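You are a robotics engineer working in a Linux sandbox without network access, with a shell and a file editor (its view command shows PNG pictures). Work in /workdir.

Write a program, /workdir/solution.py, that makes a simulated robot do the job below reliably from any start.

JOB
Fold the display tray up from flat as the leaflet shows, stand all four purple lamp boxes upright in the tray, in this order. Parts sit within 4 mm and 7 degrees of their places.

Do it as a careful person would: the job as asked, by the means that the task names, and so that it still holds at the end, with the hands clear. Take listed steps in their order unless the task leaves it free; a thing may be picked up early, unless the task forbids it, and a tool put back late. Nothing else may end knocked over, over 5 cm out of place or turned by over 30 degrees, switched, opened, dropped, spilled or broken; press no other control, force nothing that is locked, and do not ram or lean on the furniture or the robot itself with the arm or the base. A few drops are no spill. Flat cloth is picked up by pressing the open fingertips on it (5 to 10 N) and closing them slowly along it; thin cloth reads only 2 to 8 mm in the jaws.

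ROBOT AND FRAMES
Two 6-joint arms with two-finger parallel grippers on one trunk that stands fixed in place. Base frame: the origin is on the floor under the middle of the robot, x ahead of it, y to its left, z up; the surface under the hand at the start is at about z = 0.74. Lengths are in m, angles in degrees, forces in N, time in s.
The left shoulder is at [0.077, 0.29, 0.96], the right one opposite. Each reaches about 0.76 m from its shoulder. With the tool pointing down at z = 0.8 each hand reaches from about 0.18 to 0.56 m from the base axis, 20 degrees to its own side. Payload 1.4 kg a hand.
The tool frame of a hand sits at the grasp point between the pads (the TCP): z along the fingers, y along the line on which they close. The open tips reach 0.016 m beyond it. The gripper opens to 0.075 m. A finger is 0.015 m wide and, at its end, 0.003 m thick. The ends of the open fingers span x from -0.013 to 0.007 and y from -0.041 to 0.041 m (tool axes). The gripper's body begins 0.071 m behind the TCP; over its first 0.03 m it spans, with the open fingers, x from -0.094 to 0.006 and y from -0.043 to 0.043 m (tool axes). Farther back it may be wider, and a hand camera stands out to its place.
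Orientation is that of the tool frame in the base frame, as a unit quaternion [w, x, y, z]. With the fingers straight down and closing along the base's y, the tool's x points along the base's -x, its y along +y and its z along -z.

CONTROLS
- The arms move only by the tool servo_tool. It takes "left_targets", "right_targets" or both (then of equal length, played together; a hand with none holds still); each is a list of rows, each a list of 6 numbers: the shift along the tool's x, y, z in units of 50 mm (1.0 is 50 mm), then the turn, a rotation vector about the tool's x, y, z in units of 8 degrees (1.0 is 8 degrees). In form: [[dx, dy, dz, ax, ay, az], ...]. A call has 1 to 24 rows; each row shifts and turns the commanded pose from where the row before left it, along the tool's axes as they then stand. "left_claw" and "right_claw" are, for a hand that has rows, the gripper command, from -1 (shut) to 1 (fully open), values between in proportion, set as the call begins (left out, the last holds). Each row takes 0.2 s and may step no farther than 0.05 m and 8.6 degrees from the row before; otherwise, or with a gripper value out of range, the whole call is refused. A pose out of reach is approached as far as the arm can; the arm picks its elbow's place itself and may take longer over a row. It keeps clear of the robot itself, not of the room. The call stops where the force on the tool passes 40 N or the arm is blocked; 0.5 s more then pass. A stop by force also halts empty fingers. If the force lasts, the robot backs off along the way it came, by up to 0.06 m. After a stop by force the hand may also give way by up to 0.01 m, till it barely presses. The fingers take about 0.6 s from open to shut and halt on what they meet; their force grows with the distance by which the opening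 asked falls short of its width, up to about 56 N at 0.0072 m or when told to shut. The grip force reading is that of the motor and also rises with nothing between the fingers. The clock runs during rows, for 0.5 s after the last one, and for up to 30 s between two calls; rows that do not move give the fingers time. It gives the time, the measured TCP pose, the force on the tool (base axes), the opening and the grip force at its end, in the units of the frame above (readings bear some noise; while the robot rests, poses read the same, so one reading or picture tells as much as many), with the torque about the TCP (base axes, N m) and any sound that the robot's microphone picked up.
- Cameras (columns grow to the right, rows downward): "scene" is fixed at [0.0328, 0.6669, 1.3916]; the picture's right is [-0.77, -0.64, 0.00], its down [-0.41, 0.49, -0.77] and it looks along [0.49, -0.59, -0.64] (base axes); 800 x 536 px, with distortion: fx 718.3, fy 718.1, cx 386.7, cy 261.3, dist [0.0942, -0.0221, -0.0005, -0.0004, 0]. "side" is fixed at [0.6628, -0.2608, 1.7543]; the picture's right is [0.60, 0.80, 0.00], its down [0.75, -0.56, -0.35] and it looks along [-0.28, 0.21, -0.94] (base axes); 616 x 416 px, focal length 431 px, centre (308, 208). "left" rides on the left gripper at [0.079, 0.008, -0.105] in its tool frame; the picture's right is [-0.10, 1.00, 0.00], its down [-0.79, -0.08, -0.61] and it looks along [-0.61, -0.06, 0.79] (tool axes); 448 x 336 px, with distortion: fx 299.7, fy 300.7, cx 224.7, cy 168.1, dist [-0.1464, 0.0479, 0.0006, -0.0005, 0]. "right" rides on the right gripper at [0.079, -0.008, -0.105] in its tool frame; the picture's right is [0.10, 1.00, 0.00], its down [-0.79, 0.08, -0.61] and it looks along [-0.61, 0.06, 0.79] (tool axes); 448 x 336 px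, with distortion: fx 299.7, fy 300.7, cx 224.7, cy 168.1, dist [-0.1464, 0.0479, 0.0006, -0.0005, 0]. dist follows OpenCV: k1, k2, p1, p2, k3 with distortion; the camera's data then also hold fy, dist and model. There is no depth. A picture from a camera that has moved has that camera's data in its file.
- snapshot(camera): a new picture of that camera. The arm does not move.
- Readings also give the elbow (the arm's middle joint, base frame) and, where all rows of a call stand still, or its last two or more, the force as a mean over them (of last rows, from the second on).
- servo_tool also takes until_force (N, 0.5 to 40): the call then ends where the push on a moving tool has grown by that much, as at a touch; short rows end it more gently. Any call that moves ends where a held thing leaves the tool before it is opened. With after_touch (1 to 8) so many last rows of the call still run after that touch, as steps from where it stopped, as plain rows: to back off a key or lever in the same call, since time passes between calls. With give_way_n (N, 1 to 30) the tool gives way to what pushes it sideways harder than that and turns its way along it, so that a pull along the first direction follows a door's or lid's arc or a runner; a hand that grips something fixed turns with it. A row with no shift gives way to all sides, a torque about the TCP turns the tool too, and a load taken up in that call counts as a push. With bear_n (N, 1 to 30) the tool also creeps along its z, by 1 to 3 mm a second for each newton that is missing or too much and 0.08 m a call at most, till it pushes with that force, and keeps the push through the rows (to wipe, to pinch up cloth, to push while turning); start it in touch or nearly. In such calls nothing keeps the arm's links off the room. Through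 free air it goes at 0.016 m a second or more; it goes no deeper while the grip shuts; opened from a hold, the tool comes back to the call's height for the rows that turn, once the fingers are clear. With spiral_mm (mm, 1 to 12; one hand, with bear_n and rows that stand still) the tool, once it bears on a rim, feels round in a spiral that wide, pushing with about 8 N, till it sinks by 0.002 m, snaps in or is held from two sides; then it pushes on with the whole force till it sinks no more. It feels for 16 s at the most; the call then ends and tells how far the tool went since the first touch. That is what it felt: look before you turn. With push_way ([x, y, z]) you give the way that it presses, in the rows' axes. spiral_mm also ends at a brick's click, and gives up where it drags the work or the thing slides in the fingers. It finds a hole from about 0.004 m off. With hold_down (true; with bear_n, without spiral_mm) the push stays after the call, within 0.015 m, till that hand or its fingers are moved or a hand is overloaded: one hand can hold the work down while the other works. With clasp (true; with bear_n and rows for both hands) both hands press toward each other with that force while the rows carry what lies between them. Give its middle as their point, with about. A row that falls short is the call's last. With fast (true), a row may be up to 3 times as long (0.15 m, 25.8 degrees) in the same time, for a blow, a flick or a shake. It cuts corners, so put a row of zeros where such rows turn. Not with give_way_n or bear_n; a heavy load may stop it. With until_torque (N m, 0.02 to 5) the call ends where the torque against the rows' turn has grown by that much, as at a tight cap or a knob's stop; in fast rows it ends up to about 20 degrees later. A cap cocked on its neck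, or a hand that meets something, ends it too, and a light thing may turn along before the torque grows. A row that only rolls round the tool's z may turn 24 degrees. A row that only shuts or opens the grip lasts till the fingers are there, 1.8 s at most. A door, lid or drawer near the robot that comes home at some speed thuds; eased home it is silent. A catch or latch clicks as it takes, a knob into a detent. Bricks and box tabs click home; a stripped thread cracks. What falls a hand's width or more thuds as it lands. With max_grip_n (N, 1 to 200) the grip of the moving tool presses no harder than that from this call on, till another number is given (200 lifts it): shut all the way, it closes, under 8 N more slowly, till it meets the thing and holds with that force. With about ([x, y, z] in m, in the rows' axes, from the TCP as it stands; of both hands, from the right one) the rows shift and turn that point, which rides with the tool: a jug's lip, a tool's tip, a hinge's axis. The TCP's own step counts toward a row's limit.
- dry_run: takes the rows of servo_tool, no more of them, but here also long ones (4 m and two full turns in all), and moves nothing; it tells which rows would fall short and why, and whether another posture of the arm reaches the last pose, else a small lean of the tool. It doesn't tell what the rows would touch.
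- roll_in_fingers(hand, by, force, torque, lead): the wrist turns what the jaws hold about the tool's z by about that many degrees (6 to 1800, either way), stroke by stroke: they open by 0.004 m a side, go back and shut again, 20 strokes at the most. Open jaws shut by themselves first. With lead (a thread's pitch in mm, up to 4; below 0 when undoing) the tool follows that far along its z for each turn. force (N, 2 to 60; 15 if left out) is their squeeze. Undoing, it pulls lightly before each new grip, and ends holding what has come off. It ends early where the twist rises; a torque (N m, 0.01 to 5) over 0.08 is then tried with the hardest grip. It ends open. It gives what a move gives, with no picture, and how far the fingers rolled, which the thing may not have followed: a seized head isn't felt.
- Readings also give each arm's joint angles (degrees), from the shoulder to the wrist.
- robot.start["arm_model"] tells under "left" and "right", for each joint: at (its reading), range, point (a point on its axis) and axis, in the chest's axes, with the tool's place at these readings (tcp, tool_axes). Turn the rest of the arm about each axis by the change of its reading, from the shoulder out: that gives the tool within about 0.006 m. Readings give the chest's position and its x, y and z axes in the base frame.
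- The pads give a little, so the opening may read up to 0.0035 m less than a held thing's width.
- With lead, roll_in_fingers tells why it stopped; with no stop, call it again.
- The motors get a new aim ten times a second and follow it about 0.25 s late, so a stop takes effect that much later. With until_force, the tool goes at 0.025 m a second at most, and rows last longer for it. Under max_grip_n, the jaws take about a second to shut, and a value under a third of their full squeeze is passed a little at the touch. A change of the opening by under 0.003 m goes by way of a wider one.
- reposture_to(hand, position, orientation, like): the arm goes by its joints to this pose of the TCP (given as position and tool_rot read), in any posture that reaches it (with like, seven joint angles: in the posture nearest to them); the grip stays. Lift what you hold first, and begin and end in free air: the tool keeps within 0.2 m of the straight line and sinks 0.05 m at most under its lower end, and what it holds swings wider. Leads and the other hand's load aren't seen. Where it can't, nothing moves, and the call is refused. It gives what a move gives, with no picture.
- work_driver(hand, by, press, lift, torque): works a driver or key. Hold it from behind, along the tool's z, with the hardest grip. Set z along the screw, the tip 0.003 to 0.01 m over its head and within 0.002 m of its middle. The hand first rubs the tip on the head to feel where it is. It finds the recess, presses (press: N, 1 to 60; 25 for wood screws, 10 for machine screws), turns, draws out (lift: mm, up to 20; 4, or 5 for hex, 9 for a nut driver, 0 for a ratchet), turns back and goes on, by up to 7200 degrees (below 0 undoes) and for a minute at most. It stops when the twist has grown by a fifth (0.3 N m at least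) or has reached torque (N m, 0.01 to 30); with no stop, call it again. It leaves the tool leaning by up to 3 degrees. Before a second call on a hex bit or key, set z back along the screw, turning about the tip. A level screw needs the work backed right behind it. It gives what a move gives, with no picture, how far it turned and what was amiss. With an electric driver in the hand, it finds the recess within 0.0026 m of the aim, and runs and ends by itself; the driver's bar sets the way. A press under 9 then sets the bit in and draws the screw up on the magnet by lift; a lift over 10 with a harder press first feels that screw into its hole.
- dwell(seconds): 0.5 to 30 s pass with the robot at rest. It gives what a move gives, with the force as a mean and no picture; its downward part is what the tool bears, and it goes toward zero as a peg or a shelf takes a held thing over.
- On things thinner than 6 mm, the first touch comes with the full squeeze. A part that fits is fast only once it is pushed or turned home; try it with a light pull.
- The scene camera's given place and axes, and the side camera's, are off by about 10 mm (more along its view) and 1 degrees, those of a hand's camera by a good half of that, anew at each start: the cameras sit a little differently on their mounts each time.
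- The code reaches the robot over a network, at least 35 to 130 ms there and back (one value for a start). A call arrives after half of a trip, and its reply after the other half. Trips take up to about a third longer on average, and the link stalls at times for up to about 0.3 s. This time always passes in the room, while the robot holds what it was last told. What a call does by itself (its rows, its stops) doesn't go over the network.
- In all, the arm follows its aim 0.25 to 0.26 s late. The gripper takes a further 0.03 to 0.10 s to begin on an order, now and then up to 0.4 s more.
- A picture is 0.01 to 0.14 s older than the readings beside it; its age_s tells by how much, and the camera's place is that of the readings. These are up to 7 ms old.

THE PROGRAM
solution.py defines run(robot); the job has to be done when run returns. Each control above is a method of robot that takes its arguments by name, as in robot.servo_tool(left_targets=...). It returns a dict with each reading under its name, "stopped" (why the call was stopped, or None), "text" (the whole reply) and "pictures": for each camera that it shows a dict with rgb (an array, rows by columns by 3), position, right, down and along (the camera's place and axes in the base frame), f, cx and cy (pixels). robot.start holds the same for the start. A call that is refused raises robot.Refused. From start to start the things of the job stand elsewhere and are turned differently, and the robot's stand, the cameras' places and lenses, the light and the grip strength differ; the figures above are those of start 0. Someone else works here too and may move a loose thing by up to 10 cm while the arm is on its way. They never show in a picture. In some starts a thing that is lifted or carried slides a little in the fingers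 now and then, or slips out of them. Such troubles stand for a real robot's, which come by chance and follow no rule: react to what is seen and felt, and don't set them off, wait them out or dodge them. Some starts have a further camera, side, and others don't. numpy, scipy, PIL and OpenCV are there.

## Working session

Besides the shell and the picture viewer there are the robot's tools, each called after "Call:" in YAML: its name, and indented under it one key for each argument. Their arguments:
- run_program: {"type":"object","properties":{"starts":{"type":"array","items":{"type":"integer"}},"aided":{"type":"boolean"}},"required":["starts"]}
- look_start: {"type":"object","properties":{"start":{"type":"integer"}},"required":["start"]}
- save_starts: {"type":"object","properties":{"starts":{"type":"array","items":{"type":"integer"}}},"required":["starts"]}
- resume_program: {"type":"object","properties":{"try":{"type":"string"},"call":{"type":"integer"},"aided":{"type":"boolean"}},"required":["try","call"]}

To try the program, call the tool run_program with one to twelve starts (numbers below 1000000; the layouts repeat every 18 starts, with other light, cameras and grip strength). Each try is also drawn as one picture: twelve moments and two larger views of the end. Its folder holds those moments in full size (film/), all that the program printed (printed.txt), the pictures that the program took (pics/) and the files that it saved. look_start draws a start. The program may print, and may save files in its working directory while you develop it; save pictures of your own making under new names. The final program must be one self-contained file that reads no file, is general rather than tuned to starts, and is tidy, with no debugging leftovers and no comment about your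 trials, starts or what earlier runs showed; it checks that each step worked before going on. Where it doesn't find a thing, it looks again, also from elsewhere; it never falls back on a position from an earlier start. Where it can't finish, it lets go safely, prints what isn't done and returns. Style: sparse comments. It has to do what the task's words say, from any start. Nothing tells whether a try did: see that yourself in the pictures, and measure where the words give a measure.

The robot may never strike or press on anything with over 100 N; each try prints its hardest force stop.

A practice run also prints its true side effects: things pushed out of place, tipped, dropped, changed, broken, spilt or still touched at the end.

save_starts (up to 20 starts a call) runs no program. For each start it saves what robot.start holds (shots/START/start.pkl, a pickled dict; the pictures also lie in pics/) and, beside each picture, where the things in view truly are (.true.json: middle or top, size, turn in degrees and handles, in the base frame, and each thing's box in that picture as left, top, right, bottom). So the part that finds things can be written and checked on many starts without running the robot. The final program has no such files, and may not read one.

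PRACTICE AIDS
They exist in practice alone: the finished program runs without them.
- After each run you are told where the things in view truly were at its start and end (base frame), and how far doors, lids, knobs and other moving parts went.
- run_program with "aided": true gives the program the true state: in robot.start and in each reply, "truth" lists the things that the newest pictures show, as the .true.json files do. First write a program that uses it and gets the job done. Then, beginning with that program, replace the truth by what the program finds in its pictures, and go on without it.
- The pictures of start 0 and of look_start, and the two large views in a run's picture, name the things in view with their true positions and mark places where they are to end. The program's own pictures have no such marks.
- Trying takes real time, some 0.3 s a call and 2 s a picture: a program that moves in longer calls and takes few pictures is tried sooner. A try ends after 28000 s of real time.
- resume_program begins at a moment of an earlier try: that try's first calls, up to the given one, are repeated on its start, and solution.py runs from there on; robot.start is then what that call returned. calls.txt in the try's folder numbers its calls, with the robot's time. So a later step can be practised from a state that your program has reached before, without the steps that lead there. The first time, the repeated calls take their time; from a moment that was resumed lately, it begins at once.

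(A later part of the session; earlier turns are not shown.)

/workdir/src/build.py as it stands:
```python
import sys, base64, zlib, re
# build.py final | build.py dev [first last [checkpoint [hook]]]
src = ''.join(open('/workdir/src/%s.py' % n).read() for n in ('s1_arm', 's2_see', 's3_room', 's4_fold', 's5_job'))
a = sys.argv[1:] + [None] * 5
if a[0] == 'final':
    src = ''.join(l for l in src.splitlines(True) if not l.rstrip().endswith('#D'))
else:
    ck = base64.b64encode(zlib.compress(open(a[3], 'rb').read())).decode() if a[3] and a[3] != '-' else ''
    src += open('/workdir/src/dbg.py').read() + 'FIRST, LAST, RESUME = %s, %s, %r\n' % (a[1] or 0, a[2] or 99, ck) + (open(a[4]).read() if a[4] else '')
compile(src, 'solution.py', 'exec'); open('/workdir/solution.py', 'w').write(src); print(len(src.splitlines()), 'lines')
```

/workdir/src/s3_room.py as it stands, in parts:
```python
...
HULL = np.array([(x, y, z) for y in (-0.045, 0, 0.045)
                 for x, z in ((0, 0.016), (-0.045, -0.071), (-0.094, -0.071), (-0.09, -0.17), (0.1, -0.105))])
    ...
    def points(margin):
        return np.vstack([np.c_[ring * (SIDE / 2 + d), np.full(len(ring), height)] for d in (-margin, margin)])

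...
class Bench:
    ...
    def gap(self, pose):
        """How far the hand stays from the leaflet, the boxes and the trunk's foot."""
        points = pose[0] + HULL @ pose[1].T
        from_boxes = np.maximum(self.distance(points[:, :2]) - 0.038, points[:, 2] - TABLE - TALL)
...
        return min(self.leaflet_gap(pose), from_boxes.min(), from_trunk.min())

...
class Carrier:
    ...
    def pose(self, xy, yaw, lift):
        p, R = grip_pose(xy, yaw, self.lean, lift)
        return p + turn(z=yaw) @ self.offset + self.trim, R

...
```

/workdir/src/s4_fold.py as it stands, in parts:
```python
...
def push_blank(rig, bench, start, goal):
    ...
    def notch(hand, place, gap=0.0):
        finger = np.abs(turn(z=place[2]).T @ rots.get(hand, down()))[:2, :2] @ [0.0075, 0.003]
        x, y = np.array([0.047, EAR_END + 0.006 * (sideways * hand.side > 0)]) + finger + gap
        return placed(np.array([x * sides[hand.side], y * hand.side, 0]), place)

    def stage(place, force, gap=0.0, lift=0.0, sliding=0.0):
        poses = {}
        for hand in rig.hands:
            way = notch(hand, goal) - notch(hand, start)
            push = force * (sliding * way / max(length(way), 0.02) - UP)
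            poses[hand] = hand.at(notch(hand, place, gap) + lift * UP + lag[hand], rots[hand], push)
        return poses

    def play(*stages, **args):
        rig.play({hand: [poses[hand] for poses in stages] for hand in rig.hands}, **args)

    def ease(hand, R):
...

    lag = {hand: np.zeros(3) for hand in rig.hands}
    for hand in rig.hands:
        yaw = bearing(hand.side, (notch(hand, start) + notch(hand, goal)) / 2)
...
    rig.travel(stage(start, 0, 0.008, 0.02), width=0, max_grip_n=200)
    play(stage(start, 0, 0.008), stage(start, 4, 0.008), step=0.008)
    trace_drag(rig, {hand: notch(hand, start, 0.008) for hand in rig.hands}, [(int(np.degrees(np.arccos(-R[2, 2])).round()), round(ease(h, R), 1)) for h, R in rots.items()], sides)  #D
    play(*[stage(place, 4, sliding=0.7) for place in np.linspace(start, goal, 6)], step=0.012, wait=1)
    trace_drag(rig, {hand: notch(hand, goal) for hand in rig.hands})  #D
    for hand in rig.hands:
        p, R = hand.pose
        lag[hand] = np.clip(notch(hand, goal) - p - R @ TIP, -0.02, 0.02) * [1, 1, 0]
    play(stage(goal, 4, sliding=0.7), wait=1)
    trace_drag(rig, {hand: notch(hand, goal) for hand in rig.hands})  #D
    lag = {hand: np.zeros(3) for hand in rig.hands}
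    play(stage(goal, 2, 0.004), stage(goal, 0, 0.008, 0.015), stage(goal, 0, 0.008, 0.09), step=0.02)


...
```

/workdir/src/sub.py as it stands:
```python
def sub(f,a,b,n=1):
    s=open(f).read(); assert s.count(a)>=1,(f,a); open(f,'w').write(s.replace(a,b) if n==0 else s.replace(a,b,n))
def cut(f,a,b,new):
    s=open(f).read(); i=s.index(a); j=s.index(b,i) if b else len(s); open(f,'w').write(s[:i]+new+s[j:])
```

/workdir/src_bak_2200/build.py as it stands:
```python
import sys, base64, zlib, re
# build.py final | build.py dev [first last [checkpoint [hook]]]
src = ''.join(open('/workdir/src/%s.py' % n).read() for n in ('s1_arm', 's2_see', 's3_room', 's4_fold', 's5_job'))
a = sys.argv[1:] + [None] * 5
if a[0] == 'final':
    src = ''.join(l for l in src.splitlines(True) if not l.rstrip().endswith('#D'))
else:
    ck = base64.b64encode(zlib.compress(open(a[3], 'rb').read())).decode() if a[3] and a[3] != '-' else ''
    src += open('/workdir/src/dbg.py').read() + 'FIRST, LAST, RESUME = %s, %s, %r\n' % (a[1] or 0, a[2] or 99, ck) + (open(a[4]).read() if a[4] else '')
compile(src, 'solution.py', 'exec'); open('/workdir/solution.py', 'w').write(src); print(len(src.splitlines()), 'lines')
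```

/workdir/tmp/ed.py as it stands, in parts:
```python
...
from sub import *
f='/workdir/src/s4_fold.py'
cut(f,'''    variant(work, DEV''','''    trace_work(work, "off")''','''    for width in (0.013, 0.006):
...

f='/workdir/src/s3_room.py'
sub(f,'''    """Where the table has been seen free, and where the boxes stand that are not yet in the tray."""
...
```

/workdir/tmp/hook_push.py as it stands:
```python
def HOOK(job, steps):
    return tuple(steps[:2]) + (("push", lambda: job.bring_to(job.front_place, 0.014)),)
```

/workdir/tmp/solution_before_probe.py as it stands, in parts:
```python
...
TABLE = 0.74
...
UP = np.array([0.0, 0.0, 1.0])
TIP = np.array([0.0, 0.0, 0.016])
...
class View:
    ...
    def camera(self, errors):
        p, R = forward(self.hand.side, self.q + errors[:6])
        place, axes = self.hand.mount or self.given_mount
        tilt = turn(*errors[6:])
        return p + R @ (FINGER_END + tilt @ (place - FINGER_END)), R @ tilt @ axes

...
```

Call:
run_program:
  starts: [105,47,48,41,45,53,55,42]
  aided: true

```text
start 105: the program ran to its end; ended at 107 s after 63 calls; force stops 0; side effects: none; picture: runs/067_start105/film.png
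truly, at the start (base frame, m): display tray middle [0.363, -0.128, 0.741], turned -84.0 degrees; purple lamp box middle [0.495, 0.204, 0.788], turned 86.0 degrees; purple lamp box middle [0.42, 0.282, 0.788], turned 172.0 degrees; purple lamp box middle [0.61, -0.486, 0.788], turned -166.0 degrees; purple lamp box middle [0.282, -0.524, 0.788], turned 2.0 degrees; display tray right front ear middle [0.306, -0.277, 0.741], turned to 0.0 degrees (shut 90.0, open 0.0); display tray right outer wall middle [0.378, -0.28, 0.741], turned to 0.0 degrees (shut 90.0, open 0.0); display tray right wall top middle [0.381, -0.31, 0.741], turned to -0.0 degrees (shut 90.0, open 0.0); display tray right inner wall middle [0.384, -0.339, 0.741], turned to -0.0 degrees (shut 90.0, open 0.0); display tray front wall middle [0.29, -0.135, 0.741], turned to -0.0 degrees (shut 90.0, open 0.0); display tray right back ear middle [0.448, -0.263, 0.741], turned to 0.0 degrees (shut 90.0, open 0.0); display tray back wall middle [0.436, -0.121, 0.741], turned to -0.0 degrees (shut 90.0, open 0.0); display tray left front ear middle [0.278, 0.006, 0.741], turned to 0.0 degrees (shut 90.0, open 0.0); display tray left outer wall middle [0.348, 0.024, 0.741], turned to 0.0 degrees (shut 90.0, open 0.0); display tray left back ear middle [0.42, 0.02, 0.741], turned to 0.0 degrees (shut 90.0, open 0.0); display tray left wall top middle [0.345, 0.053, 0.741], turned to -0.0 degrees (shut 90.0, open 0.0)
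truly, at the end (base frame, m): display tray middle [0.364, -0.009, 0.741], turned -72.0 degrees; purple lamp box middle [0.552, 0.204, 0.788], turned 78.0 degrees; purple lamp box middle [0.551, 0.305, 0.788], turned 180.0 degrees; purple lamp box middle [0.61, -0.486, 0.788], turned -166.0 degrees; purple lamp box middle [0.282, -0.524, 0.788], turned 2.0 degrees; display tray left inner wall middle [0.297, 0.192, 0.742], turned to 0.1 degrees (shut 90.0, open 0.0); display tray left wall top middle [0.306, 0.164, 0.742], turned to -0.1 degrees (shut 90.0, open 0.0); display tray right front ear middle [0.341, -0.166, 0.742], turned to -0.0 degrees (shut 90.0, open 0.0); display tray right inner wall middle [0.43, -0.209, 0.742], turned to 0.0 degrees (shut 90.0, open 0.0); display tray left outer wall middle [0.316, 0.136, 0.742], turned to 0.0 degrees (shut 90.0, open 0.0); display tray right wall top middle [0.421, -0.182, 0.742], turned to 0.0 degrees (shut 90.0, open 0.0); display tray left back ear middle [0.387, 0.149, 0.742], turned to 0.0 degrees (shut 90.0, open 0.0); display tray right outer wall middle [0.412, -0.153, 0.742], turned to 0.0 degrees (shut 90.0, open 0.0); display tray left front ear middle [0.251, 0.104, 0.742], turned to 0.0 degrees (shut 90.0, open 0.0); display tray right back ear middle [0.476, -0.121, 0.742], turned to 0.0 degrees (shut 90.0, open 0.0); display tray front wall middle [0.294, -0.032, 0.742], turned to 0.0 degrees (shut 90.0, open 0.0)
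truly, parts that move: display tray right front ear turns from 90 (shut) to 0 (open) degrees: 0 at the start, 0 to 0 on the way, -0 at the end; display tray right outer wall turns from 90 (shut) to 0 (open) degrees: 0 at the start, 0 to 0 on the way, 0 at the end; display tray right wall top turns from 90 (shut) to 0 (open) degrees: -0 at the start, -0 to -0 on the way, 0 at the end; display tray right inner wall turns from 90 (shut) to 0 (open) degrees: -0 at the start, -0 to -0 on the way, 0 at the end; display tray front wall turns from 90 (shut) to 0 (open) degrees: -0 at the start, -0 to -0 on the way, 0 at the end; display tray right back ear turns from 90 (shut) to 0 (open) degrees: 0 at the start, 0 to 0 on the way, 0 at the end; display tray back wall turns from 90 (shut) to 0 (open) degrees: -0 at the start, -0 to -0 on the way, 0 at the end; display tray left front ear turns from 90 (shut) to 0 (open) degrees: 0 at the start, 0 to 0 on the way, 0 at the end

start 47: the program ran to its end; ended at 150 s after 90 calls; force stops 0; side effects: none; picture: runs/067_start47/film.png
truly, at the start (base frame, m): display tray middle [0.45, 0.052, 0.741], turned -109.0 degrees; purple lamp box middle [0.465, 0.368, 0.788], turned -140.0 degrees; purple lamp box middle [0.633, 0.226, 0.788], turned -148.0 degrees; purple lamp box middle [0.264, -0.213, 0.788], turned -7.0 degrees; purple lamp box middle [0.319, -0.366, 0.788], turned 17.0 degrees; display tray right front ear middle [0.336, -0.059, 0.741], turned to 0.0 degrees (shut 90.0, open 0.0); display tray right wall top middle [0.39, -0.12, 0.741], turned to -0.0 degrees (shut 90.0, open 0.0); display tray right outer wall middle [0.4, -0.092, 0.741], turned to 0.0 degrees (shut 90.0,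 open 0.0); display tray left front ear middle [0.429, 0.21, 0.741], turned to 0.0 degrees (shut 90.0, open 0.0); display tray right inner wall middle [0.381, -0.147, 0.741], turned to -0.0 degrees (shut 90.0, open 0.0); display tray front wall middle [0.381, 0.076, 0.741], turned to -0.0 degrees (shut 90.0, open 0.0); display tray right back ear middle [0.471, -0.106, 0.741], turned to 0.0 degrees (shut 90.0, open 0.0); display tray left outer wall middle [0.5, 0.196, 0.741], turned to 0.0 degrees (shut 90.0, open 0.0); display tray left wall top middle [0.51, 0.224, 0.741], turned to -0.0 degrees (shut 90.0, open 0.0); display tray left inner wall middle [0.519, 0.252, 0.741], turned to -0.0 degrees (shut 90.0, open 0.0); display tray left back ear middle [0.564, 0.163, 0.741], turned to 0.0 degrees (shut 90.0, open 0.0)
truly, at the end (base frame, m): display tray middle [0.392, -0.001, 0.742], turned -73.0 degrees; purple lamp box middle [0.466, 0.489, 0.788], turned -153.0 degrees; purple lamp box middle [0.577, 0.363, 0.788], turned -173.0 degrees; purple lamp box middle [0.536, -0.369, 0.788], turned -9.0 degrees; purple lamp box middle [0.305, -0.515, 0.788], turned 48.0 degrees; display tray left inner wall middle [0.329, 0.2, 0.742], turned to 0.1 degrees (shut 90.0, open 0.0); display tray left wall top middle [0.338, 0.173, 0.742], turned to 0.4 degrees (shut 90.0, open 0.0); display tray left outer wall middle [0.347, 0.144, 0.742], turned to -0.0 degrees (shut 90.0, open 0.0); display tray left back ear middle [0.418, 0.156, 0.742], turned to -0.0 degrees (shut 90.0, open 0.0); display tray right front ear middle [0.366, -0.159, 0.742], turned to 0.1 degrees (shut 90.0, open 0.0); display tray left front ear middle [0.282, 0.113, 0.742], turned to 0.1 degrees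 (shut 90.0, open 0.0); display tray right inner wall middle [0.455, -0.203, 0.742], turned to 0.0 degrees (shut 90.0, open 0.0); display tray right wall top middle [0.446, -0.176, 0.742], turned to -0.0 degrees (shut 90.0, open 0.0); display tray right outer wall middle [0.437, -0.147, 0.742], turned to 0.0 degrees (shut 90.0, open 0.0); display tray right back ear middle [0.502, -0.116, 0.742], turned to 0.1 degrees (shut 90.0, open 0.0); display tray front wall middle [0.322, -0.023, 0.742], turned to 0.0 degrees (shut 90.0, open 0.0)
truly, parts that move: display tray right front ear turns from 90 (shut) to 0 (open) degrees: 0 at the start, 0 to 0.1 on the way, 0.1 at the end; display tray right wall top turns from 90 (shut) to 0 (open) degrees: -0 at the start, -0 to -0 on the way, -0 at the end; display tray right outer wall turns from 90 (shut) to 0 (open) degrees: 0 at the start, 0 to 0 on the way, 0 at the end; display tray left front ear turns from 90 (shut) to 0 (open) degrees: 0 at the start, 0 to 0.1 on the way, 0.1 at the end; display tray right inner wall turns from 90 (shut) to 0 (open) degrees: -0 at the start, -0 to -0 on the way, 0 at the end; display tray front wall turns from 90 (shut) to 0 (open) degrees: -0 at the start, -0 to -0 on the way, 0 at the end; display tray right back ear turns from 90 (shut) to 0 (open) degrees: 0 at the start, 0 to 0.1 on the way, 0.1 at the end; display tray left outer wall turns from 90 (shut) to 0 (open) degrees: 0 at the start, 0 to 0 on the way, -0 at the end

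start 48: the program ran to its end; ended at 133 s after 80 calls; force stops 0; side effects: none; picture: runs/067_start48/film.png
truly, at the start (base frame, m): display tray middle [0.434, -0.17, 0.741], turned -110.0 degrees; purple lamp box middle [0.433, 0.214, 0.788], turned 74.0 degrees; purple lamp box middle [0.613, 0.187, 0.788], turned -77.0 degrees; purple lamp box middle [0.265, -0.244, 0.788], turned -109.0 degrees; purple lamp box middle [0.598, -0.22, 0.788], turned 24.0 degrees; display tray front wall middle [0.365, -0.145, 0.741], turned to -0.0 degrees (shut 90.0, open 0.0); display tray right front ear middle [0.317, -0.279, 0.741], turned to 0.0 degrees (shut 90.0, open 0.0); display tray right outer wall middle [0.381, -0.313, 0.741], turned to 0.0 degrees (shut 90.0, open 0.0); display tray right wall top middle [0.37, -0.341, 0.741], turned to -0.0 degrees (shut 90.0, open 0.0); display tray back wall middle [0.502, -0.196, 0.741], turned to -0.0 degrees (shut 90.0, open 0.0); display tray right back ear middle [0.451, -0.329, 0.741], turned to 0.0 degrees (shut 90.0, open 0.0); display tray right inner wall middle [0.36, -0.369, 0.741], turned to -0.0 degrees (shut 90.0, open 0.0); display tray left front ear middle [0.416, -0.012, 0.741], turned to 0.0 degrees (shut 90.0, open 0.0); display tray left outer wall middle [0.487, -0.027, 0.741], turned to 0.0 degrees (shut 90.0, open 0.0); display tray left back ear middle [0.55, -0.062, 0.741], turned to 0.0 degrees (shut 90.0, open 0.0); display tray left wall top middle [0.497, 0.001, 0.741], turned to -0.0 degrees (shut 90.0, open 0.0)
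truly, at the end (base frame, m): display tray middle [0.369, 0.009, 0.742], turned -68.0 degrees; purple lamp box middle [0.553, 0.277, 0.788], turned 87.0 degrees; purple lamp box middle [0.613, 0.187, 0.788], turned -77.0 degrees; purple lamp box middle [0.275, -0.501, 0.788], turned -132.0 degrees; purple lamp box middle [0.496, -0.493, 0.788], turned -24.0 degrees; display tray left inner wall middle [0.288, 0.204, 0.742], turned to 0.1 degrees (shut 90.0, open 0.0); display tray left wall top middle [0.299, 0.177, 0.742], turned to -0.1 degrees (shut 90.0, open 0.0); display tray left outer wall middle [0.311, 0.15, 0.742], turned to 0.0 degrees (shut 90.0, open 0.0); display tray left back ear middle [0.38, 0.168, 0.742], turned to 0.0 degrees (shut 90.0, open 0.0); display tray right front ear middle [0.357, -0.15, 0.742], turned to 0.1 degrees (shut 90.0, open 0.0); display tray right inner wall middle [0.45, -0.187, 0.742], turned to 0.0 degrees (shut 90.0, open 0.0); display tray left front ear middle [0.248, 0.113, 0.742], turned to 0.1 degrees (shut 90.0, open 0.0); display tray right wall top middle [0.439, -0.16, 0.742], turned to 0.0 degrees (shut 90.0, open 0.0); display tray right outer wall middle [0.427, -0.132, 0.742], turned to 0.1 degrees (shut 90.0, open 0.0); display tray front wall middle [0.301, -0.019, 0.742], turned to 0.0 degrees (shut 90.0, open 0.0); display tray right back ear middle [0.489, -0.095, 0.742], turned to -0.0 degrees (shut 90.0, open 0.0)
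truly, parts that move: display tray front wall turns from 90 (shut) to 0 (open) degrees: -0 at the start, -0 to -0 on the way, 0 at the end; display tray right front ear turns from 90 (shut) to 0 (open) degrees: 0 at the start, 0 to 0.1 on the way, 0.1 at the end; display tray right outer wall turns from 90 (shut) to 0 (open) degrees: 0 at the start, 0 to 0.1 on the way, 0.1 at the end; display tray right wall top turns from 90 (shut) to 0 (open) degrees: -0 at the start, -0 to -0 on the way, 0 at the end; display tray back wall turns from 90 (shut) to 0 (open) degrees: -0 at the start, -0 to 0.2 on the way, 0.1 at the end; display tray right back ear turns from 90 (shut) to 0 (open) degrees: 0 at the start, -0.1 to 0 on the way, -0 at the end; display tray right inner wall turns from 90 (shut) to 0 (open) degrees: -0 at the start, -0 to -0 on the way, 0 at the end; display tray left front ear turns from 90 (shut) to 0 (open) degrees: 0 at the start, 0 to 0.1 on the way, 0.1 at the end

start 41: the program ran to its end; ended at 160 s after 104 calls; force stops 1, the hardest at 40 N; side effects: none; picture: runs/067_start41/film.png
truly, at the start (base frame, m): display tray middle [0.367, -0.108, 0.741], turned 131.0 degrees; purple lamp box middle [0.497, 0.083, 0.788], turned 124.0 degrees; purple lamp box middle [0.269, 0.167, 0.788], turned 19.0 degrees; purple lamp box middle [0.284, -0.345, 0.788], turned -9.0 degrees; purple lamp box middle [0.475, -0.39, 0.788], turned -63.0 degrees; display tray right wall top middle [0.249, 0.031, 0.741], turned to -0.0 degrees (shut 90.0, open 0.0); display tray right outer wall middle [0.268, 0.008, 0.741], turned to 0.0 degrees (shut 90.0, open 0.0); display tray right inner wall middle [0.23, 0.053, 0.741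], turned to -0.0 degrees (shut 90.0, open 0.0); display tray right front ear middle [0.329, 0.047, 0.741], turned to 0.0 degrees (shut 90.0, open 0.0); display tray right back ear middle [0.22, -0.046, 0.741], turned to 0.0 degrees (shut 90.0, open 0.0); display tray back wall middle [0.312, -0.155, 0.741], turned to -0.0 degrees (shut 90.0, open 0.0); display tray left back ear middle [0.406, -0.262, 0.741], turned to 0.0 degrees (shut 90.0, open 0.0); display tray front wall middle [0.423, -0.06, 0.741], turned to -0.0 degrees (shut 90.0, open 0.0); display tray left outer wall middle [0.466, -0.224, 0.741], turned to 0.0 degrees (shut 90.0, open 0.0); display tray left wall top middle [0.486, -0.246, 0.741], turned to -0.0 degrees (shut 90.0, open 0.0); display tray left inner wall middle [0.505, -0.268, 0.741], turned to -0.0 degrees (shut 90.0, open 0.0)
truly, at the end (base frame, m): display tray middle [0.378, 0.007, 0.742], turned 111.0 degrees; purple lamp box middle [0.556, 0.217, 0.788], turned 82.0 degrees; purple lamp box middle [0.544, 0.353, 0.788], turned 7.0 degrees; purple lamp box middle [0.288, -0.499, 0.788], turned -43.0 degrees; purple lamp box middle [0.553, -0.394, 0.788], turned -100.0 degrees; display tray right inner wall middle [0.301, 0.204, 0.742], turned to 0.2 degrees (shut 90.0, open 0.0); display tray right wall top middle [0.312, 0.177, 0.742], turned to 0.4 degrees (shut 90.0, open 0.0); display tray left back ear middle [0.363, -0.151, 0.742], turned to 0.1 degrees (shut 90.0, open 0.0); display tray right outer wall middle [0.322, 0.149, 0.742], turned to -0.1 degrees (shut 90.0, open 0.0); display tray left inner wall middle [0.455, -0.19, 0.742], turned to 0.0 degrees (shut 90.0, open 0.0); display tray right front ear middle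 [0.393, 0.166, 0.742], turned to 0.1 degrees (shut 90.0, open 0.0); display tray left wall top middle [0.444, -0.163, 0.742], turned to 0.4 degrees (shut 90.0, open 0.0); display tray right back ear middle [0.26, 0.114, 0.742], turned to -0.1 degrees (shut 90.0, open 0.0); display tray left outer wall middle [0.433, -0.135, 0.742], turned to -0.1 degrees (shut 90.0, open 0.0); display tray left front ear middle [0.496, -0.099, 0.742], turned to 0.2 degrees (shut 90.0, open 0.0); display tray back wall middle [0.31, -0.019, 0.742], turned to -0.4 degrees (shut 90.0, open 0.0)
truly, parts that move: display tray right wall top turns from 90 (shut) to 0 (open) degrees: -0 at the start, -0 to 0.4 on the way, 0.4 at the end; display tray right outer wall turns from 90 (shut) to 0 (open) degrees: 0 at the start, -0.6 to 0 on the way, -0.1 at the end; display tray right inner wall turns from 90 (shut) to 0 (open) degrees: -0 at the start, -0 to 0.2 on the way, 0.2 at the end; display tray right front ear turns from 90 (shut) to 0 (open) degrees: 0 at the start, 0 to 0.1 on the way, 0.1 at the end; display tray right back ear turns from 90 (shut) to 0 (open) degrees: 0 at the start, -0.5 to 0 on the way, -0.1 at the end; display tray back wall turns from 90 (shut) to 0 (open) degrees: -0 at the start, -0.8 to -0 on the way, -0.4 at the end; display tray left back ear turns from 90 (shut) to 0 (open) degrees: 0 at the start, 0 to 0.1 on the way, 0.1 at the end; display tray front wall turns from 90 (shut) to 0 (open) degrees: -0 at the start, -0 to 0.1 on the way, 0.1 at the end

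start 45: the program ran to its end; ended at 183 s after 156 calls; force stops 0; side effects: none; picture: runs/067_start45/film.png
truly, at the start (base frame, m): display tray middle [0.382, -0.144, 0.741], turned 111.0 degrees; purple lamp box middle [0.216, 0.127, 0.788], turned -43.0 degrees; purple lamp box middle [0.29, 0.246, 0.788], turned 160.0 degrees; purple lamp box middle [0.235, -0.186, 0.788], turned -140.0 degrees; purple lamp box middle [0.638, -0.346, 0.788], turned -47.0 degrees; display tray back wall middle [0.313, -0.171, 0.741], turned to -0.0 degrees (shut 90.0, open 0.0); display tray left back ear middle [0.366, -0.303, 0.741], turned to 0.0 degrees (shut 90.0, open 0.0); display tray right inner wall middle [0.306, 0.053, 0.741], turned to -0.0 degrees (shut 90.0, open 0.0); display tray left outer wall middle [0.436, -0.287, 0.741], turned to 0.0 degrees (shut 90.0, open 0.0); display tray right wall top middle [0.316, 0.026, 0.741], turned to -0.0 degrees (shut 90.0, open 0.0); display tray right outer wall middle [0.327, -0.002, 0.741], turned to 0.0 degrees (shut 90.0, open 0.0); display tray left wall top middle [0.447, -0.315, 0.741], turned to -0.0 degrees (shut 90.0, open 0.0); display tray right back ear middle [0.264, -0.037, 0.741], turned to 0.0 degrees (shut 90.0, open 0.0); display tray left inner wall middle [0.457, -0.342, 0.741], turned to -0.0 degrees (shut 90.0, open 0.0); display tray right front ear middle [0.398, 0.014, 0.741], turned to 0.0 degrees (shut 90.0, open 0.0); display tray front wall middle [0.45, -0.118, 0.741], turned to -0.0 degrees (shut 90.0, open 0.0)
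truly, at the end (base frame, m): display tray middle [0.401, -0.008, 0.742], turned 107.0 degrees; purple lamp box middle [0.359, -0.504, 0.788], turned -35.0 degrees; purple lamp box middle [0.563, 0.339, 0.788], turned -176.0 degrees; purple lamp box middle [0.253, -0.507, 0.788], turned -138.0 degrees; purple lamp box middle [0.638, -0.346, 0.788], turned -47.0 degrees; display tray right inner wall middle [0.34, 0.194, 0.742], turned to 0.0 degrees (shut 90.0, open 0.0); display tray right wall top middle [0.349, 0.167, 0.742], turned to 0.2 degrees (shut 90.0, open 0.0); display tray right outer wall middle [0.357, 0.138, 0.741], turned to -0.0 degrees (shut 90.0, open 0.0); display tray left back ear middle [0.373, -0.165, 0.742], turned to -0.0 degrees (shut 90.0, open 0.0); display tray left inner wall middle [0.461, -0.211, 0.742], turned to 0.0 degrees (shut 90.0, open 0.0); display tray right back ear middle [0.292, 0.108, 0.742], turned to 0.1 degrees (shut 90.0, open 0.0); display tray right front ear middle [0.429, 0.149, 0.742], turned to 0.1 degrees (shut 90.0, open 0.0); display tray left wall top middle [0.453, -0.183, 0.742], turned to 0.3 degrees (shut 90.0, open 0.0); display tray left outer wall middle [0.444, -0.154, 0.742], turned to 0.1 degrees (shut 90.0, open 0.0); display tray left front ear middle [0.51, -0.124, 0.742], turned to 0.0 degrees (shut 90.0, open 0.0); display tray back wall middle [0.331, -0.029, 0.742], turned to 0.0 degrees (shut 90.0, open 0.0)
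truly, parts that move: display tray back wall turns from 90 (shut) to 0 (open) degrees: -0 at the start, -0 to -0 on the way, 0 at the end; display tray left back ear turns from 90 (shut) to 0 (open) degrees: 0 at the start, 0 to 0 on the way, -0 at the end; display tray right inner wall turns from 90 (shut) to 0 (open) degrees: -0 at the start, -0 to -0 on the way, 0 at the end; display tray left outer wall turns from 90 (shut) to 0 (open) degrees: 0 at the start, 0 to 0.1 on the way, 0.1 at the end; display tray right wall top turns from 90 (shut) to 0 (open) degrees: -0 at the start, -0 to 0.2 on the way, 0.2 at the end; display tray right outer wall turns from 90 (shut) to 0 (open) degrees: 0 at the start, 0 to 0 on the way, -0 at the end; display tray left wall top turns from 90 (shut) to 0 (open) degrees: -0 at the start, -0 to 0.3 on the way, 0.3 at the end; display tray right back ear turns from 90 (shut) to 0 (open) degrees: 0 at the start, 0 to 0.1 on the way, 0.1 at the end

start 53: the program ran to its end; ended at 124 s after 71 calls; force stops 0; side effects: none; picture: runs/067_start53/film.png
truly, at the start (base frame, m): display tray middle [0.376, -0.001, 0.741], turned -93.0 degrees; purple lamp box middle [0.528, 0.413, 0.788], turned 162.0 degrees; purple lamp box middle [0.399, 0.424, 0.788], turned 149.0 degrees; purple lamp box middle [0.563, -0.213, 0.788], turned -125.0 degrees; purple lamp box middle [0.601, -0.044, 0.788], turned 166.0 degrees; display tray right inner wall middle [0.365, -0.212, 0.741], turned to -0.0 degrees (shut 90.0, open 0.0); display tray right wall top middle [0.366, -0.183, 0.741], turned to -0.0 degrees (shut 90.0, open 0.0); display tray right outer wall middle [0.368, -0.153, 0.741], turned to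 0.0 degrees (shut 90.0, open 0.0); display tray right front ear middle [0.297, -0.139, 0.741], turned to 0.0 degrees (shut 90.0, open 0.0); display tray right back ear middle [0.44, -0.147, 0.741], turned to 0.0 degrees (shut 90.0, open 0.0); display tray left inner wall middle [0.388, 0.21, 0.741], turned to -0.0 degrees (shut 90.0, open 0.0)
truly, at the end (base frame, m): display tray middle [0.412, -0.001, 0.742], turned -70.0 degrees; purple lamp box middle [0.528, 0.413, 0.788], turned 162.0 degrees; purple lamp box middle [0.391, 0.501, 0.788], turned 121.0 degrees; purple lamp box middle [0.553, -0.279, 0.788], turned -87.0 degrees; purple lamp box middle [0.601, -0.044, 0.788], turned 166.0 degrees; display tray left inner wall middle [0.34, 0.197, 0.742], turned to 0.0 degrees (shut 90.0, open 0.0); display tray left wall top middle [0.35, 0.17, 0.742], turned to 0.4 degrees (shut 90.0, open 0.0); display tray right front ear middle [0.393, -0.16, 0.742], turned to 0.0 degrees (shut 90.0, open 0.0); display tray left outer wall middle [0.36, 0.142, 0.742], turned to -0.0 degrees (shut 90.0, open 0.0); display tray left front ear middle [0.297, 0.108, 0.742], turned to 0.0 degrees (shut 90.0, open 0.0); display tray right inner wall middle [0.484, -0.2, 0.742], turned to 0.0 degrees (shut 90.0, open 0.0); display tray left back ear middle [0.431, 0.157, 0.742], turned to 0.0 degrees (shut 90.0, open 0.0); display tray right wall top middle [0.474, -0.173, 0.742], turned to 0.2 degrees (shut 90.0, open 0.0); display tray right outer wall middle [0.464, -0.145, 0.741], turned to -0.0 degrees (shut 90.0, open 0.0); display tray front wall middle [0.343, -0.026, 0.742], turned to 0.0 degrees (shut 90.0, open 0.0); display tray right back ear middle [0.528, -0.111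, 0.742], turned to 0.0 degrees (shut 90.0, open 0.0)
truly, parts that move: display tray right inner wall turns from 90 (shut) to 0 (open) degrees: -0 at the start, -0 to -0 on the way, 0 at the end; display tray right wall top turns from 90 (shut) to 0 (open) degrees: -0 at the start, -0 to 0.2 on the way, 0.2 at the end; display tray right outer wall turns from 90 (shut) to 0 (open) degrees: 0 at the start, -0.1 to 0 on the way, -0 at the end; display tray right front ear turns from 90 (shut) to 0 (open) degrees: 0 at the start, 0 to 0 on the way, 0 at the end; display tray right back ear turns from 90 (shut) to 0 (open) degrees: 0 at the start, 0 to 0 on the way, 0 at the end; display tray left inner wall turns from 90 (shut) to 0 (open) degrees: -0 at the start, -0 to -0 on the way, 0 at the end; display tray left front ear turns from 90 (shut) to 0 (open) degrees: 0 at the start, 0 to 0 on the way, 0 at the end; display tray left wall top turns from 90 (shut) to 0 (open) degrees: -0 at the start, -0 to 0.4 on the way, 0.4 at the end

start 55: the program ran to its end; ended at 156 s after 108 calls; force stops 0; side effects: none; picture: runs/067_start55/film.png
truly, at the start (base frame, m): display tray middle [0.39, -0.09, 0.741], turned -101.0 degrees; purple lamp box middle [0.215, 0.101, 0.788], turned 90.0 degrees; purple lamp box middle [0.215, 0.018, 0.788], turned -77.0 degrees; purple lamp box middle [0.477, -0.409, 0.788], turned -13.0 degrees; purple lamp box middle [0.383, -0.457, 0.788], turned 89.0 degrees; display tray right inner wall middle [0.351, -0.298, 0.741], turned to -0.0 degrees (shut 90.0, open 0.0); display tray right wall top middle [0.357, -0.27, 0.741], turned to -0.0 degrees (shut 90.0, open 0.0); display tray right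 outer wall middle [0.362, -0.24, 0.741], turned to 0.0 degrees (shut 90.0, open 0.0); display tray left front ear middle [0.346, 0.063, 0.741], turned to 0.0 degrees (shut 90.0, open 0.0); display tray front wall middle [0.318, -0.077, 0.741], turned to -0.0 degrees (shut 90.0, open 0.0); display tray right front ear middle [0.294, -0.217, 0.741], turned to 0.0 degrees (shut 90.0, open 0.0); display tray right back ear middle [0.434, -0.243, 0.741], turned to 0.0 degrees (shut 90.0, open 0.0); display tray left outer wall middle [0.418, 0.059, 0.741], turned to 0.0 degrees (shut 90.0, open 0.0); display tray left wall top middle [0.423, 0.089, 0.741], turned to -0.0 degrees (shut 90.0, open 0.0); display tray left inner wall middle [0.429, 0.117, 0.741], turned to -0.0 degrees (shut 90.0, open 0.0); display tray left back ear middle [0.486, 0.036, 0.741], turned to 0.0 degrees (shut 90.0, open 0.0)
truly, at the end (base frame, m): display tray middle [0.391, -0.001, 0.742], turned -69.0 degrees; purple lamp box middle [0.544, 0.36, 0.788], turned 96.0 degrees; purple lamp box middle [0.245, -0.501, 0.788], turned -139.0 degrees; purple lamp box middle [0.557, -0.398, 0.788], turned -11.0 degrees; purple lamp box middle [0.361, -0.498, 0.788], turned 55.0 degrees; display tray left inner wall middle [0.317, 0.197, 0.742], turned to 0.1 degrees (shut 90.0, open 0.0); display tray left wall top middle [0.327, 0.17, 0.742], turned to -0.1 degrees (shut 90.0, open 0.0); display tray right front ear middle [0.374, -0.159, 0.742], turned to -0.0 degrees (shut 90.0, open 0.0); display tray left outer wall middle [0.337, 0.142, 0.742], turned to 0.0 degrees (shut 90.0, open 0.0); display tray right inner wall middle [0.465, -0.199, 0.742], turned to -0.0 degrees (shut 90.0, open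 0.0); display tray left back ear middle [0.408, 0.157, 0.742], turned to 0.1 degrees (shut 90.0, open 0.0); display tray right wall top middle [0.455, -0.172, 0.742], turned to 0.3 degrees (shut 90.0, open 0.0); display tray left front ear middle [0.274, 0.107, 0.742], turned to 0.0 degrees (shut 90.0, open 0.0); display tray right outer wall middle [0.445, -0.144, 0.742], turned to -0.0 degrees (shut 90.0, open 0.0); display tray front wall middle [0.322, -0.027, 0.742], turned to 0.0 degrees (shut 90.0, open 0.0); display tray right back ear middle [0.508, -0.109, 0.742], turned to 0.1 degrees (shut 90.0, open 0.0)
truly, parts that move: display tray right inner wall turns from 90 (shut) to 0 (open) degrees: -0 at the start, -0 to -0 on the way, -0 at the end; display tray right wall top turns from 90 (shut) to 0 (open) degrees: -0 at the start, -0 to 0.3 on the way, 0.3 at the end; display tray right outer wall turns from 90 (shut) to 0 (open) degrees: 0 at the start, 0 to 0 on the way, -0 at the end; display tray left front ear turns from 90 (shut) to 0 (open) degrees: 0 at the start, 0 to 0 on the way, 0 at the end; display tray front wall turns from 90 (shut) to 0 (open) degrees: -0 at the start, -0 to -0 on the way, 0 at the end; display tray right front ear turns from 90 (shut) to 0 (open) degrees: 0 at the start, 0 to 0.3 on the way, -0 at the end; display tray right back ear turns from 90 (shut) to 0 (open) degrees: 0 at the start, 0 to 0.1 on the way, 0.1 at the end; display tray left outer wall turns from 90 (shut) to 0 (open) degrees: 0 at the start, 0 to 0 on the way, 0 at the end

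start 42: the program ran to its end; ended at 164 s after 103 calls; force stops 0; side effects: none; picture: runs/067_start42/film.png
truly, at the start (base frame, m): display tray middle [0.389, -0.17, 0.741], turned -103.0 degrees; purple lamp box middle [0.365, 0.148, 0.788], turned 26.0 degrees; purple lamp box middle [0.208, 0.155, 0.788], turned 74.0 degrees; purple lamp box middle [0.249, -0.392, 0.788], turned 34.0 degrees; purple lamp box middle [0.433, -0.443, 0.788], turned -51.0 degrees; display tray left front ear middle [0.351, -0.015, 0.741], turned to 0.0 degrees (shut 90.0, open 0.0); display tray right front ear middle [0.288, -0.293, 0.741], turned to 0.0 degrees (shut 90.0, open 0.0); display tray right outer wall middle [0.355, -0.318, 0.741], turned to 0.0 degrees (shut 90.0, open 0.0); display tray right wall top middle [0.349, -0.347, 0.741], turned to -0.0 degrees (shut 90.0, open 0.0); display tray left outer wall middle [0.423, -0.021, 0.741], turned to 0.0 degrees (shut 90.0, open 0.0); display tray left wall top middle [0.429, 0.008, 0.741], turned to -0.0 degrees (shut 90.0, open 0.0); display tray right inner wall middle [0.342, -0.376, 0.741], turned to -0.0 degrees (shut 90.0, open 0.0); display tray left inner wall middle [0.436, 0.037, 0.741], turned to -0.0 degrees (shut 90.0, open 0.0); display tray front wall middle [0.318, -0.153, 0.741], turned to -0.0 degrees (shut 90.0, open 0.0); display tray right back ear middle [0.427, -0.324, 0.741], turned to 0.0 degrees (shut 90.0, open 0.0); display tray left back ear middle [0.49, -0.046, 0.741], turned to 0.0 degrees (shut 90.0, open 0.0)
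truly, at the end (base frame, m): display tray middle [0.376, 0.002, 0.741], turned -70.0 degrees; purple lamp box middle [0.552, 0.267, 0.788], turned -3.0 degrees; purple lamp box middle [0.336, -0.554, 0.788], turned 47.0 degrees; purple lamp box middle [0.25, -0.499, 0.788], turned 44.0 degrees; purple lamp box middle [0.428, -0.497, 0.788], turned -28.0 degrees; display tray left inner wall middle [0.303, 0.2, 0.742], turned to 0.1 degrees (shut 90.0, open 0.0); display tray left wall top middle [0.313, 0.173, 0.742], turned to -0.1 degrees (shut 90.0, open 0.0); display tray right front ear middle [0.358, -0.157, 0.742], turned to 0.5 degrees (shut 90.0, open 0.0); display tray left outer wall middle [0.323, 0.145, 0.742], turned to 0.0 degrees (shut 90.0, open 0.0); display tray right inner wall middle [0.449, -0.197, 0.742], turned to 0.1 degrees (shut 90.0, open 0.0); display tray left back ear middle [0.394, 0.16, 0.742], turned to -0.0 degrees (shut 90.0, open 0.0); display tray right wall top middle [0.439, -0.169, 0.742], turned to 0.3 degrees (shut 90.0, open 0.0); display tray left front ear middle [0.26, 0.11, 0.742], turned to 0.0 degrees (shut 90.0, open 0.0); display tray right outer wall middle [0.429, -0.141, 0.741], turned to -0.0 degrees (shut 90.0, open 0.0); display tray right back ear middle [0.493, -0.107, 0.742], turned to 0.1 degrees (shut 90.0, open 0.0); display tray front wall middle [0.308, -0.024, 0.742], turned to 0.1 degrees (shut 90.0, open 0.0)
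truly, parts that move: display tray left front ear turns from 90 (shut) to 0 (open) degrees: 0 at the start, 0 to 0 on the way, 0 at the end; display tray right front ear turns from 90 (shut) to 0 (open) degrees: 0 at the start, 0 to 0.9 on the way, 0.5 at the end; display tray right outer wall turns from 90 (shut) to 0 (open) degrees: 0 at the start, 0 to 0 on the way, -0 at the end; display tray right wall top turns from 90 (shut) to 0 (open) degrees: -0 at the start, -0 to 0.3 on the way, 0.3 at the end; display tray left outer wall turns from 90 (shut) to 0 (open) degrees: 0 at the start, 0 to 0 on the way, 0 at the end; display tray left wall top turns from 90 (shut) to 0 (open) degrees: -0 at the start, -0.1 to 0.1 on the way, -0.1 at the end; display tray right inner wall turns from 90 (shut) to 0 (open) degrees: -0 at the start, -0 to 0.1 on the way, 0.1 at the end; display tray left inner wall turns from 90 (shut) to 0 (open) degrees: -0 at the start, -0 to 0.1 on the way, 0.1 at the end
```

```bash
cd /workdir; for s in 105 47 48 41 45 53 55 42; do echo "== $s"; sed -n '/===== push/,$p' runs/067_start$s/log.txt | grep -v " fit " | cut -c1-170; done
```

```text
== 105
50/82 ===== push |  T[0.363, -0.128, 6, 0] [ 0.2  0.3 -0.3  0.8  0.8 -0.  -0.2  0.1 -0.2] [ 0.6 -0.4  0.1 -0.   0.5 -1.  -0.1 -0.3 -0.1]
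52/87 drag [array([ 1., -1.,  0.]), array([0., 1., 0.])] [(0, 4), (0, 4)] {1: 1, -1: -1} |  T[0.363, -0.128, 6, 0]
53/92 drag [array([ 8., -1., -1.]), array([ -8., -12.,   1.])] |  T[0.367, -0.021, 16, 0]
54/93 drag [array([-0.,  4., -1.]), array([-4., -2.,  1.])] |  T[0.365, -0.011, 18, 0]
58/100 ===== end |  T[0.364, -0.009, 18, 0] [ 0.2  0.4 -0.6  0.7  0.9 -0.1 -0.3  0.  -0.1] [ 0.6 -0.4  0.1 -0.   0.5 -1.  -0.1 -0.3 -0.1]
== 47
77/124 ===== push |  T[0.45, 0.052, -19, 0] [ 1.6  0.5 -0.2  3.7  1.2 -2.2  0.3 -0.7 -0. ] [ 2.7 -0.3 -0.1 -2.1 -1.2 -1.4 -0.5 -0.6 -0.1]
79/130 drag [array([1., 0., 0.]), array([0., 1., 0.])] [(10, 4), (0, 4)] {1: 1, -1: -1} |  T[0.45, 0.052, -19, 0]
80/134 drag [array([6., 3., 2.]), array([-2.,  1.,  0.])] |  T[0.394, 0.0, 16, 0]
81/136 drag [array([2., 1., 2.]), array([-2.,  0.,  0.])] |  T[0.392, -0.002, 17, 0]
85/143 ===== end |  T[0.392, -0.001, 17, 0] [ 1.7  0.5 -0.1  3.9  1.3 -2.2  0.2 -0.7 -0.1] [ 2.7 -0.3 -0.1 -2.1 -1.2 -1.4 -0.5 -0.6 -0.1]
== 48
66/104 ===== push |  T[0.434, -0.17, -20, 0] [ 0.1  0.5 -0.9 -1.7  0.1 -2.   0.1 -0.3 -0.1] [-0.6 -0.2 -0.6 -1.5 -0.6 -0.9  0.2 -1.   0.1]
68/109 drag [array([1., 1., 3.]), array([1., 1., 1.])] [(30, 4), (0, 4)] {1: 1, -1: 1} |  T[0.434, -0.17, -20, 0]
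70/116 drag [array([5., 1., 0.]), array([  5., -24.,   3.])] |  T[0.382, -0.014, 18, 0]
71/117 drag [array([1., 2., 0.]), array([ 1., 13.,  3.])] |  T[0.369, 0.008, 22, 0]
75/126 ===== end |  T[0.369, 0.009, 22, 0] [ 0.1  0.6 -1.2 -1.6  0.  -2.   0.1 -0.3 -0.1] [-0.6 -0.2 -0.6 -1.5 -0.6 -0.9  0.2 -1.   0.1]
== 41
79/121 ===== push |  T[0.367, -0.108, 41, 0] [ 0.3  0.1 -0.3 -1.  -1.2 -1.8  0.1 -0.9 -0.2] [-0.9  0.2 -0.5  0.7 -0.3 -0.3 -0.6 -0.   0.1]
80/123   EXTRA left hand out of reach, approached as far as the arm can row 4 (row 4: the arm would meet the robot's body; short by 0.004 m and 0.0 degrees)
83/126   EXTRA left hand out of reach, approached as far as the arm can row 3 (row 3: the arm would meet the robot's body; short by 0.005 m and 0.0 degrees)
83/126 drag [array([-0., -3.,  8.]), array([ 1., -0.,  3.])] [(5, np.float64(-1.6)), (0, 4)] {1: -1, -1: -1} |  T[0.367, -0.108, 41, 0]
84/127   EXTRA left hand out of reach, approached as far as the arm can row 1 (row 1: the arm would meet the robot's body; short by 0.01 m and 2.0 degrees)
84/127 drag [array([ -70., -159.,    6.]), array([  43., -113.,    1.])] |  T[0.367, -0.108, 41, 0]
85/128   STOP stopped in row 6 (left hand): the force on the tool passed its limit at 40 N (the readings are from after the stop); the commanded pose is now the mea
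85/128 drag [array([-27., -46.,   1.]), array([ 15., -24.,   2.])] |  T[0.373, -0.01, 30, 0]
93/142 drag [array([ 1., -1., -1.]), array([1., 0., 2.])] [(0, 4), (5, 4)] {1: 1, -1: 1} |  T[0.389, 0.008, 25, 0]
94/144 drag [array([ 1.,  7., -1.]), array([ 7., -1.,  2.])] |  T[0.383, 0.007, 23, 0]
95/145 drag [array([ 1.,  4., -1.]), array([-2., -3.,  1.])] |  T[0.378, 0.007, 21, 0]
99/153 ===== end |  T[0.378, 0.007, 21, 0] [ 0.2  0.1 -0.6 -0.8 -1.1 -1.8  0.1 -0.8 -0.2] [-0.9  0.2 -0.5  0.7 -0.3 -0.3 -0.6 -0.   0.1]
== 45
143/160 ===== push |  T[0.382, -0.144, 21, 0] [ 1.5  0.9 -0.4  3.5  0.3 -0.1 -0.  -0.1 -0.1] [ 0.8 -0.3 -0.1  0.2  0.5 -1.6  0.5 -0.1  0.1]
145/164 drag [array([ 2., -3.,  2.]), array([3., 0., 1.])] [(10, 4), (0, 4)] {1: -1, -1: -1} |  T[0.382, -0.144, 21, 0]
146/168 drag [array([ 13., -17.,   0.]), array([  3., -10.,   2.])] |  T[0.4, -0.02, 17, 0]
147/170 drag [array([ 9.,  0., -0.]), array([2., 1., 2.])] |  T[0.401, -0.009, 17, 0]
151/176 ===== end |  T[0.401, -0.008, 17, 0] [ 1.4  1.  -0.7  3.6  0.2 -0.1 -0.1 -0.1 -0.1] [ 0.8 -0.2 -0.1  0.2  0.5 -1.6  0.5 -0.1  0.1]
== 53
50/83 ===== push |  T[0.376, -0.001, -3, 0] [-0.8 -0.2 -0.5 -0.9  1.1 -1.2 -0.6 -0.6 -0.2] [ 0.6 -0.1 -0.7 -0.3 -1.9 -0.8 -0.2 -1.  -0.1]
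52/88 drag [array([ 2., -1.,  3.]), array([3., 1., 3.])] [(10, 4), (10, 4)] {1: -1, -1: -1} |  T[0.376, -0.001, -3, 0]
53/91 drag [array([12., 15.,  3.]), array([-13.,  -3.,   5.])] |  T[0.421, 0.007, 11, 0]
54/92 drag [array([6., 3., 3.]), array([-1., -1.,  5.])] |  T[0.427, 0.008, 13, 0]
60/105 drag [array([ 1., -1.,  2.]), array([ 0., -1.,  4.])] [(0, 4), (30, 4)] {1: 1, -1: 1} |  T[0.427, 0.008, 13, 0]
61/107 drag [array([18.,  2.,  2.]), array([  9., -10.,   5.])] |  T[0.421, 0.002, 16, 0]
62/108 drag [array([-1., -2.,  2.]), array([ 8., -8.,  5.])] |  T[0.413, -0.002, 20, 0]
66/117 ===== end |  T[0.412, -0.001, 20, 0] [-0.8 -0.2 -0.4 -1.   1.3 -1.3 -0.6 -0.6 -0.1] [ 0.6 -0.1 -0.7 -0.3 -1.9 -0.9 -0.2 -1.  -0.1]
== 55
95/131 ===== push |  T[0.39, -0.09, -11, 0] [-1.6  0.1 -0.4 -0.7  1.3 -1.1  0.2 -0.2 -0.1] [ 0.3 -0.1 -0.1  1.1 -2.1 -0.8  0.1 -1.1 -0.1]
97/137 drag [array([-1., -0.,  1.]), array([2., 1., 2.])] [(5, 4), (10, 4)] {1: 1, -1: -1} |  T[0.39, -0.09, -11, 0]
98/141 drag [array([ 7., -2.,  0.]), array([-2., -7.,  3.])] |  T[0.394, -0.007, 18, 0]
99/142 drag [array([-2.,  4.,  0.]), array([ 2., -1.,  3.])] |  T[0.392, -0.001, 20, 0]
103/149 ===== end |  T[0.391, -0.001, 21, 0] [-1.6  0.1 -0.7 -0.8  1.2 -1.1  0.2 -0.2 -0.1] [ 0.3 -0.1 -0.1  1.1 -2.1 -0.8  0.1 -1.1 -0. ]
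== 42
89/135 ===== push |  T[0.389, -0.17, -13, 0] [-0.5  0.1 -0.7 -3.4 -0.5 -4.   0.2 -0.7 -0. ] [-1.9 -0.1 -0.5 -0.4  1.2 -0.6 -0.2 -0.8  0. ]
91/141 drag [array([-1.,  0.,  2.]), array([2., 0., 2.])] [(20, 4), (10, 4)] {1: 1, -1: -1} |  T[0.389, -0.17, -13, 0]
93/148 drag [array([ 6.,  1., -0.]), array([-5., -9.,  3.])] |  T[0.377, -0.007, 18, 0]
94/149 drag [array([ 0.,  5., -0.]), array([-0., -1.,  4.])] |  T[0.377, 0.001, 20, 0]
98/156 ===== end |  T[0.376, 0.002, 20, 0] [-0.5  0.1 -1.  -3.4 -0.5 -4.   0.2 -0.8 -0. ] [-2.  -0.1 -0.5 -0.4  1.2 -0.6 -0.2 -0.9  0. ]
```

```bash
cd /workdir/src; python3 - <<'EOF'
from sub import sub
sub('s3_room.py','''        from_trunk = np.maximum(points[:, 0] - 0.18, points[:, 2] - TABLE - 0.108)
''','''        camera = points[HULL[:, 0] > 0]
        from_trunk = np.maximum(camera[:, 0] - 0.18, camera[:, 2] - TABLE - 0.108)
''')
sub('s3_room.py','''the boxes and the trunk's foot."""''','''the boxes and the robot's own stand."""''')
sub('s4_fold.py','''        rig.play({hand: [poses[hand] for poses in stages] for hand in rig.hands}, **args)
''','''        return rig.play({hand: [poses[hand] for poses in stages] for hand in rig.hands}, **args)
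''')
sub('s4_fold.py','''    play(*[stage(place, 4, sliding=0.7) for place in np.linspace(start, goal, 6)], step=0.012, wait=1)
''','''    if not play(*[stage(place, 4, sliding=0.7) for place in np.linspace(start, goal, 6)], step=0.012, wait=1):
        return play({hand: (hand.pose[0] + 0.09 * UP, hand.pose[1]) for hand in rig.hands}, step=0.02)
''')
sub('s4_fold.py','''    play(stage(goal, 4, sliding=0.7), wait=1)
''','''    play(stage(goal, 4, sliding=0.7), step=0.012, wait=1)
''')
sub('s4_fold.py','''np.clip(notch(hand, goal) - p - R @ TIP, -0.02, 0.02) * [1, 1, 0]''','''np.clip(notch(hand, goal) - p - R @ TIP, -0.015, 0.015) * [1, 1, 0]''')
EOF
sed -n '/^def push_blank/,/^class LongWall/p' s4_fold.py; python3 build.py dev 0 5 - ../tmp/hook_push.py
```

```text
def push_blank(rig, bench, start, goal):
    """Slides the blank with a fingertip in a notch at each end, between flap and ear."""
    sides, sideways, rots = blank_sides(start, goal), local(goal[:2], start)[1], {}

    def notch(hand, place, gap=0.0):
        finger = np.abs(turn(z=place[2]).T @ rots.get(hand, down()))[:2, :2] @ [0.0075, 0.003]
        x, y = np.array([0.047, EAR_END + 0.006 * (sideways * hand.side > 0)]) + finger + gap
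        return placed(np.array([x * sides[hand.side], y * hand.side, 0]), place)

    def stage(place, force, gap=0.0, lift=0.0, sliding=0.0):
        poses = {}
        for hand in rig.hands:
            way = notch(hand, goal) - notch(hand, start)
            push = force * (sliding * way / max(length(way), 0.02) - UP)
            poses[hand] = hand.at(notch(hand, place, gap) + lift * UP + lag[hand], rots[hand], push)
        return poses

    def play(*stages, **args):
        return rig.play({hand: [poses[hand] for poses in stages] for hand in rig.hands}, **args)

    def ease(hand, R):
        points = [notch(hand, place, 0.008) - R @ TIP for place in np.linspace(start, goal, 4)]
        return min(4, *(min(slack(hand.side, (p + 0.03 * UP, R)), 150 * bench.gap((p, R))) for p in points))

    lag = {hand: np.zeros(3) for hand in rig.hands}
    for hand in rig.hands:
        yaw = bearing(hand.side, (notch(hand, start) + notch(hand, goal)) / 2)
        rots[hand] = max((down(yaw, lean) for lean in (*range(0, 55, 5), -10)), key=lambda R: ease(hand, R))
    rig.travel(stage(start, 0, 0.008, 0.02), width=0, max_grip_n=200)
    play(stage(start, 0, 0.008), stage(start, 4, 0.008), step=0.008)
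    trace_drag(rig, {hand: notch(hand, start, 0.008) for hand in rig.hands}, [(int(np.degrees(np.arccos(-R[2, 2])).round()), round(ease(h, R), 1)) for h, R in rots.items()], sides)  #D
    if not play(*[stage(place, 4, sliding=0.7) for place in np.linspace(start, goal, 6)], step=0.012, wait=1):
        return play({hand: (hand.pose[0] + 0.09 * UP, hand.pose[1]) for hand in rig.hands}, step=0.02)
    trace_drag(rig, {hand: notch(hand, goal) for hand in rig.hands})  #D
    for hand in rig.hands:
        p, R = hand.pose
        lag[hand] = np.clip(notch(hand, goal) - p - R @ TIP, -0.015, 0.015) * [1, 1, 0]
    play(stage(goal, 4, sliding=0.7), step=0.012, wait=1)
    trace_drag(rig, {hand: notch(hand, goal) for hand in rig.hands})  #D
    lag = {hand: np.zeros(3) for hand in rig.hands}
    play(stage(goal, 2, 0.004), stage(goal, 0, 0.008, 0.015), stage(goal, 0, 0.008, 0.09), step=0.02)


class LongWall:
1617 lines
```

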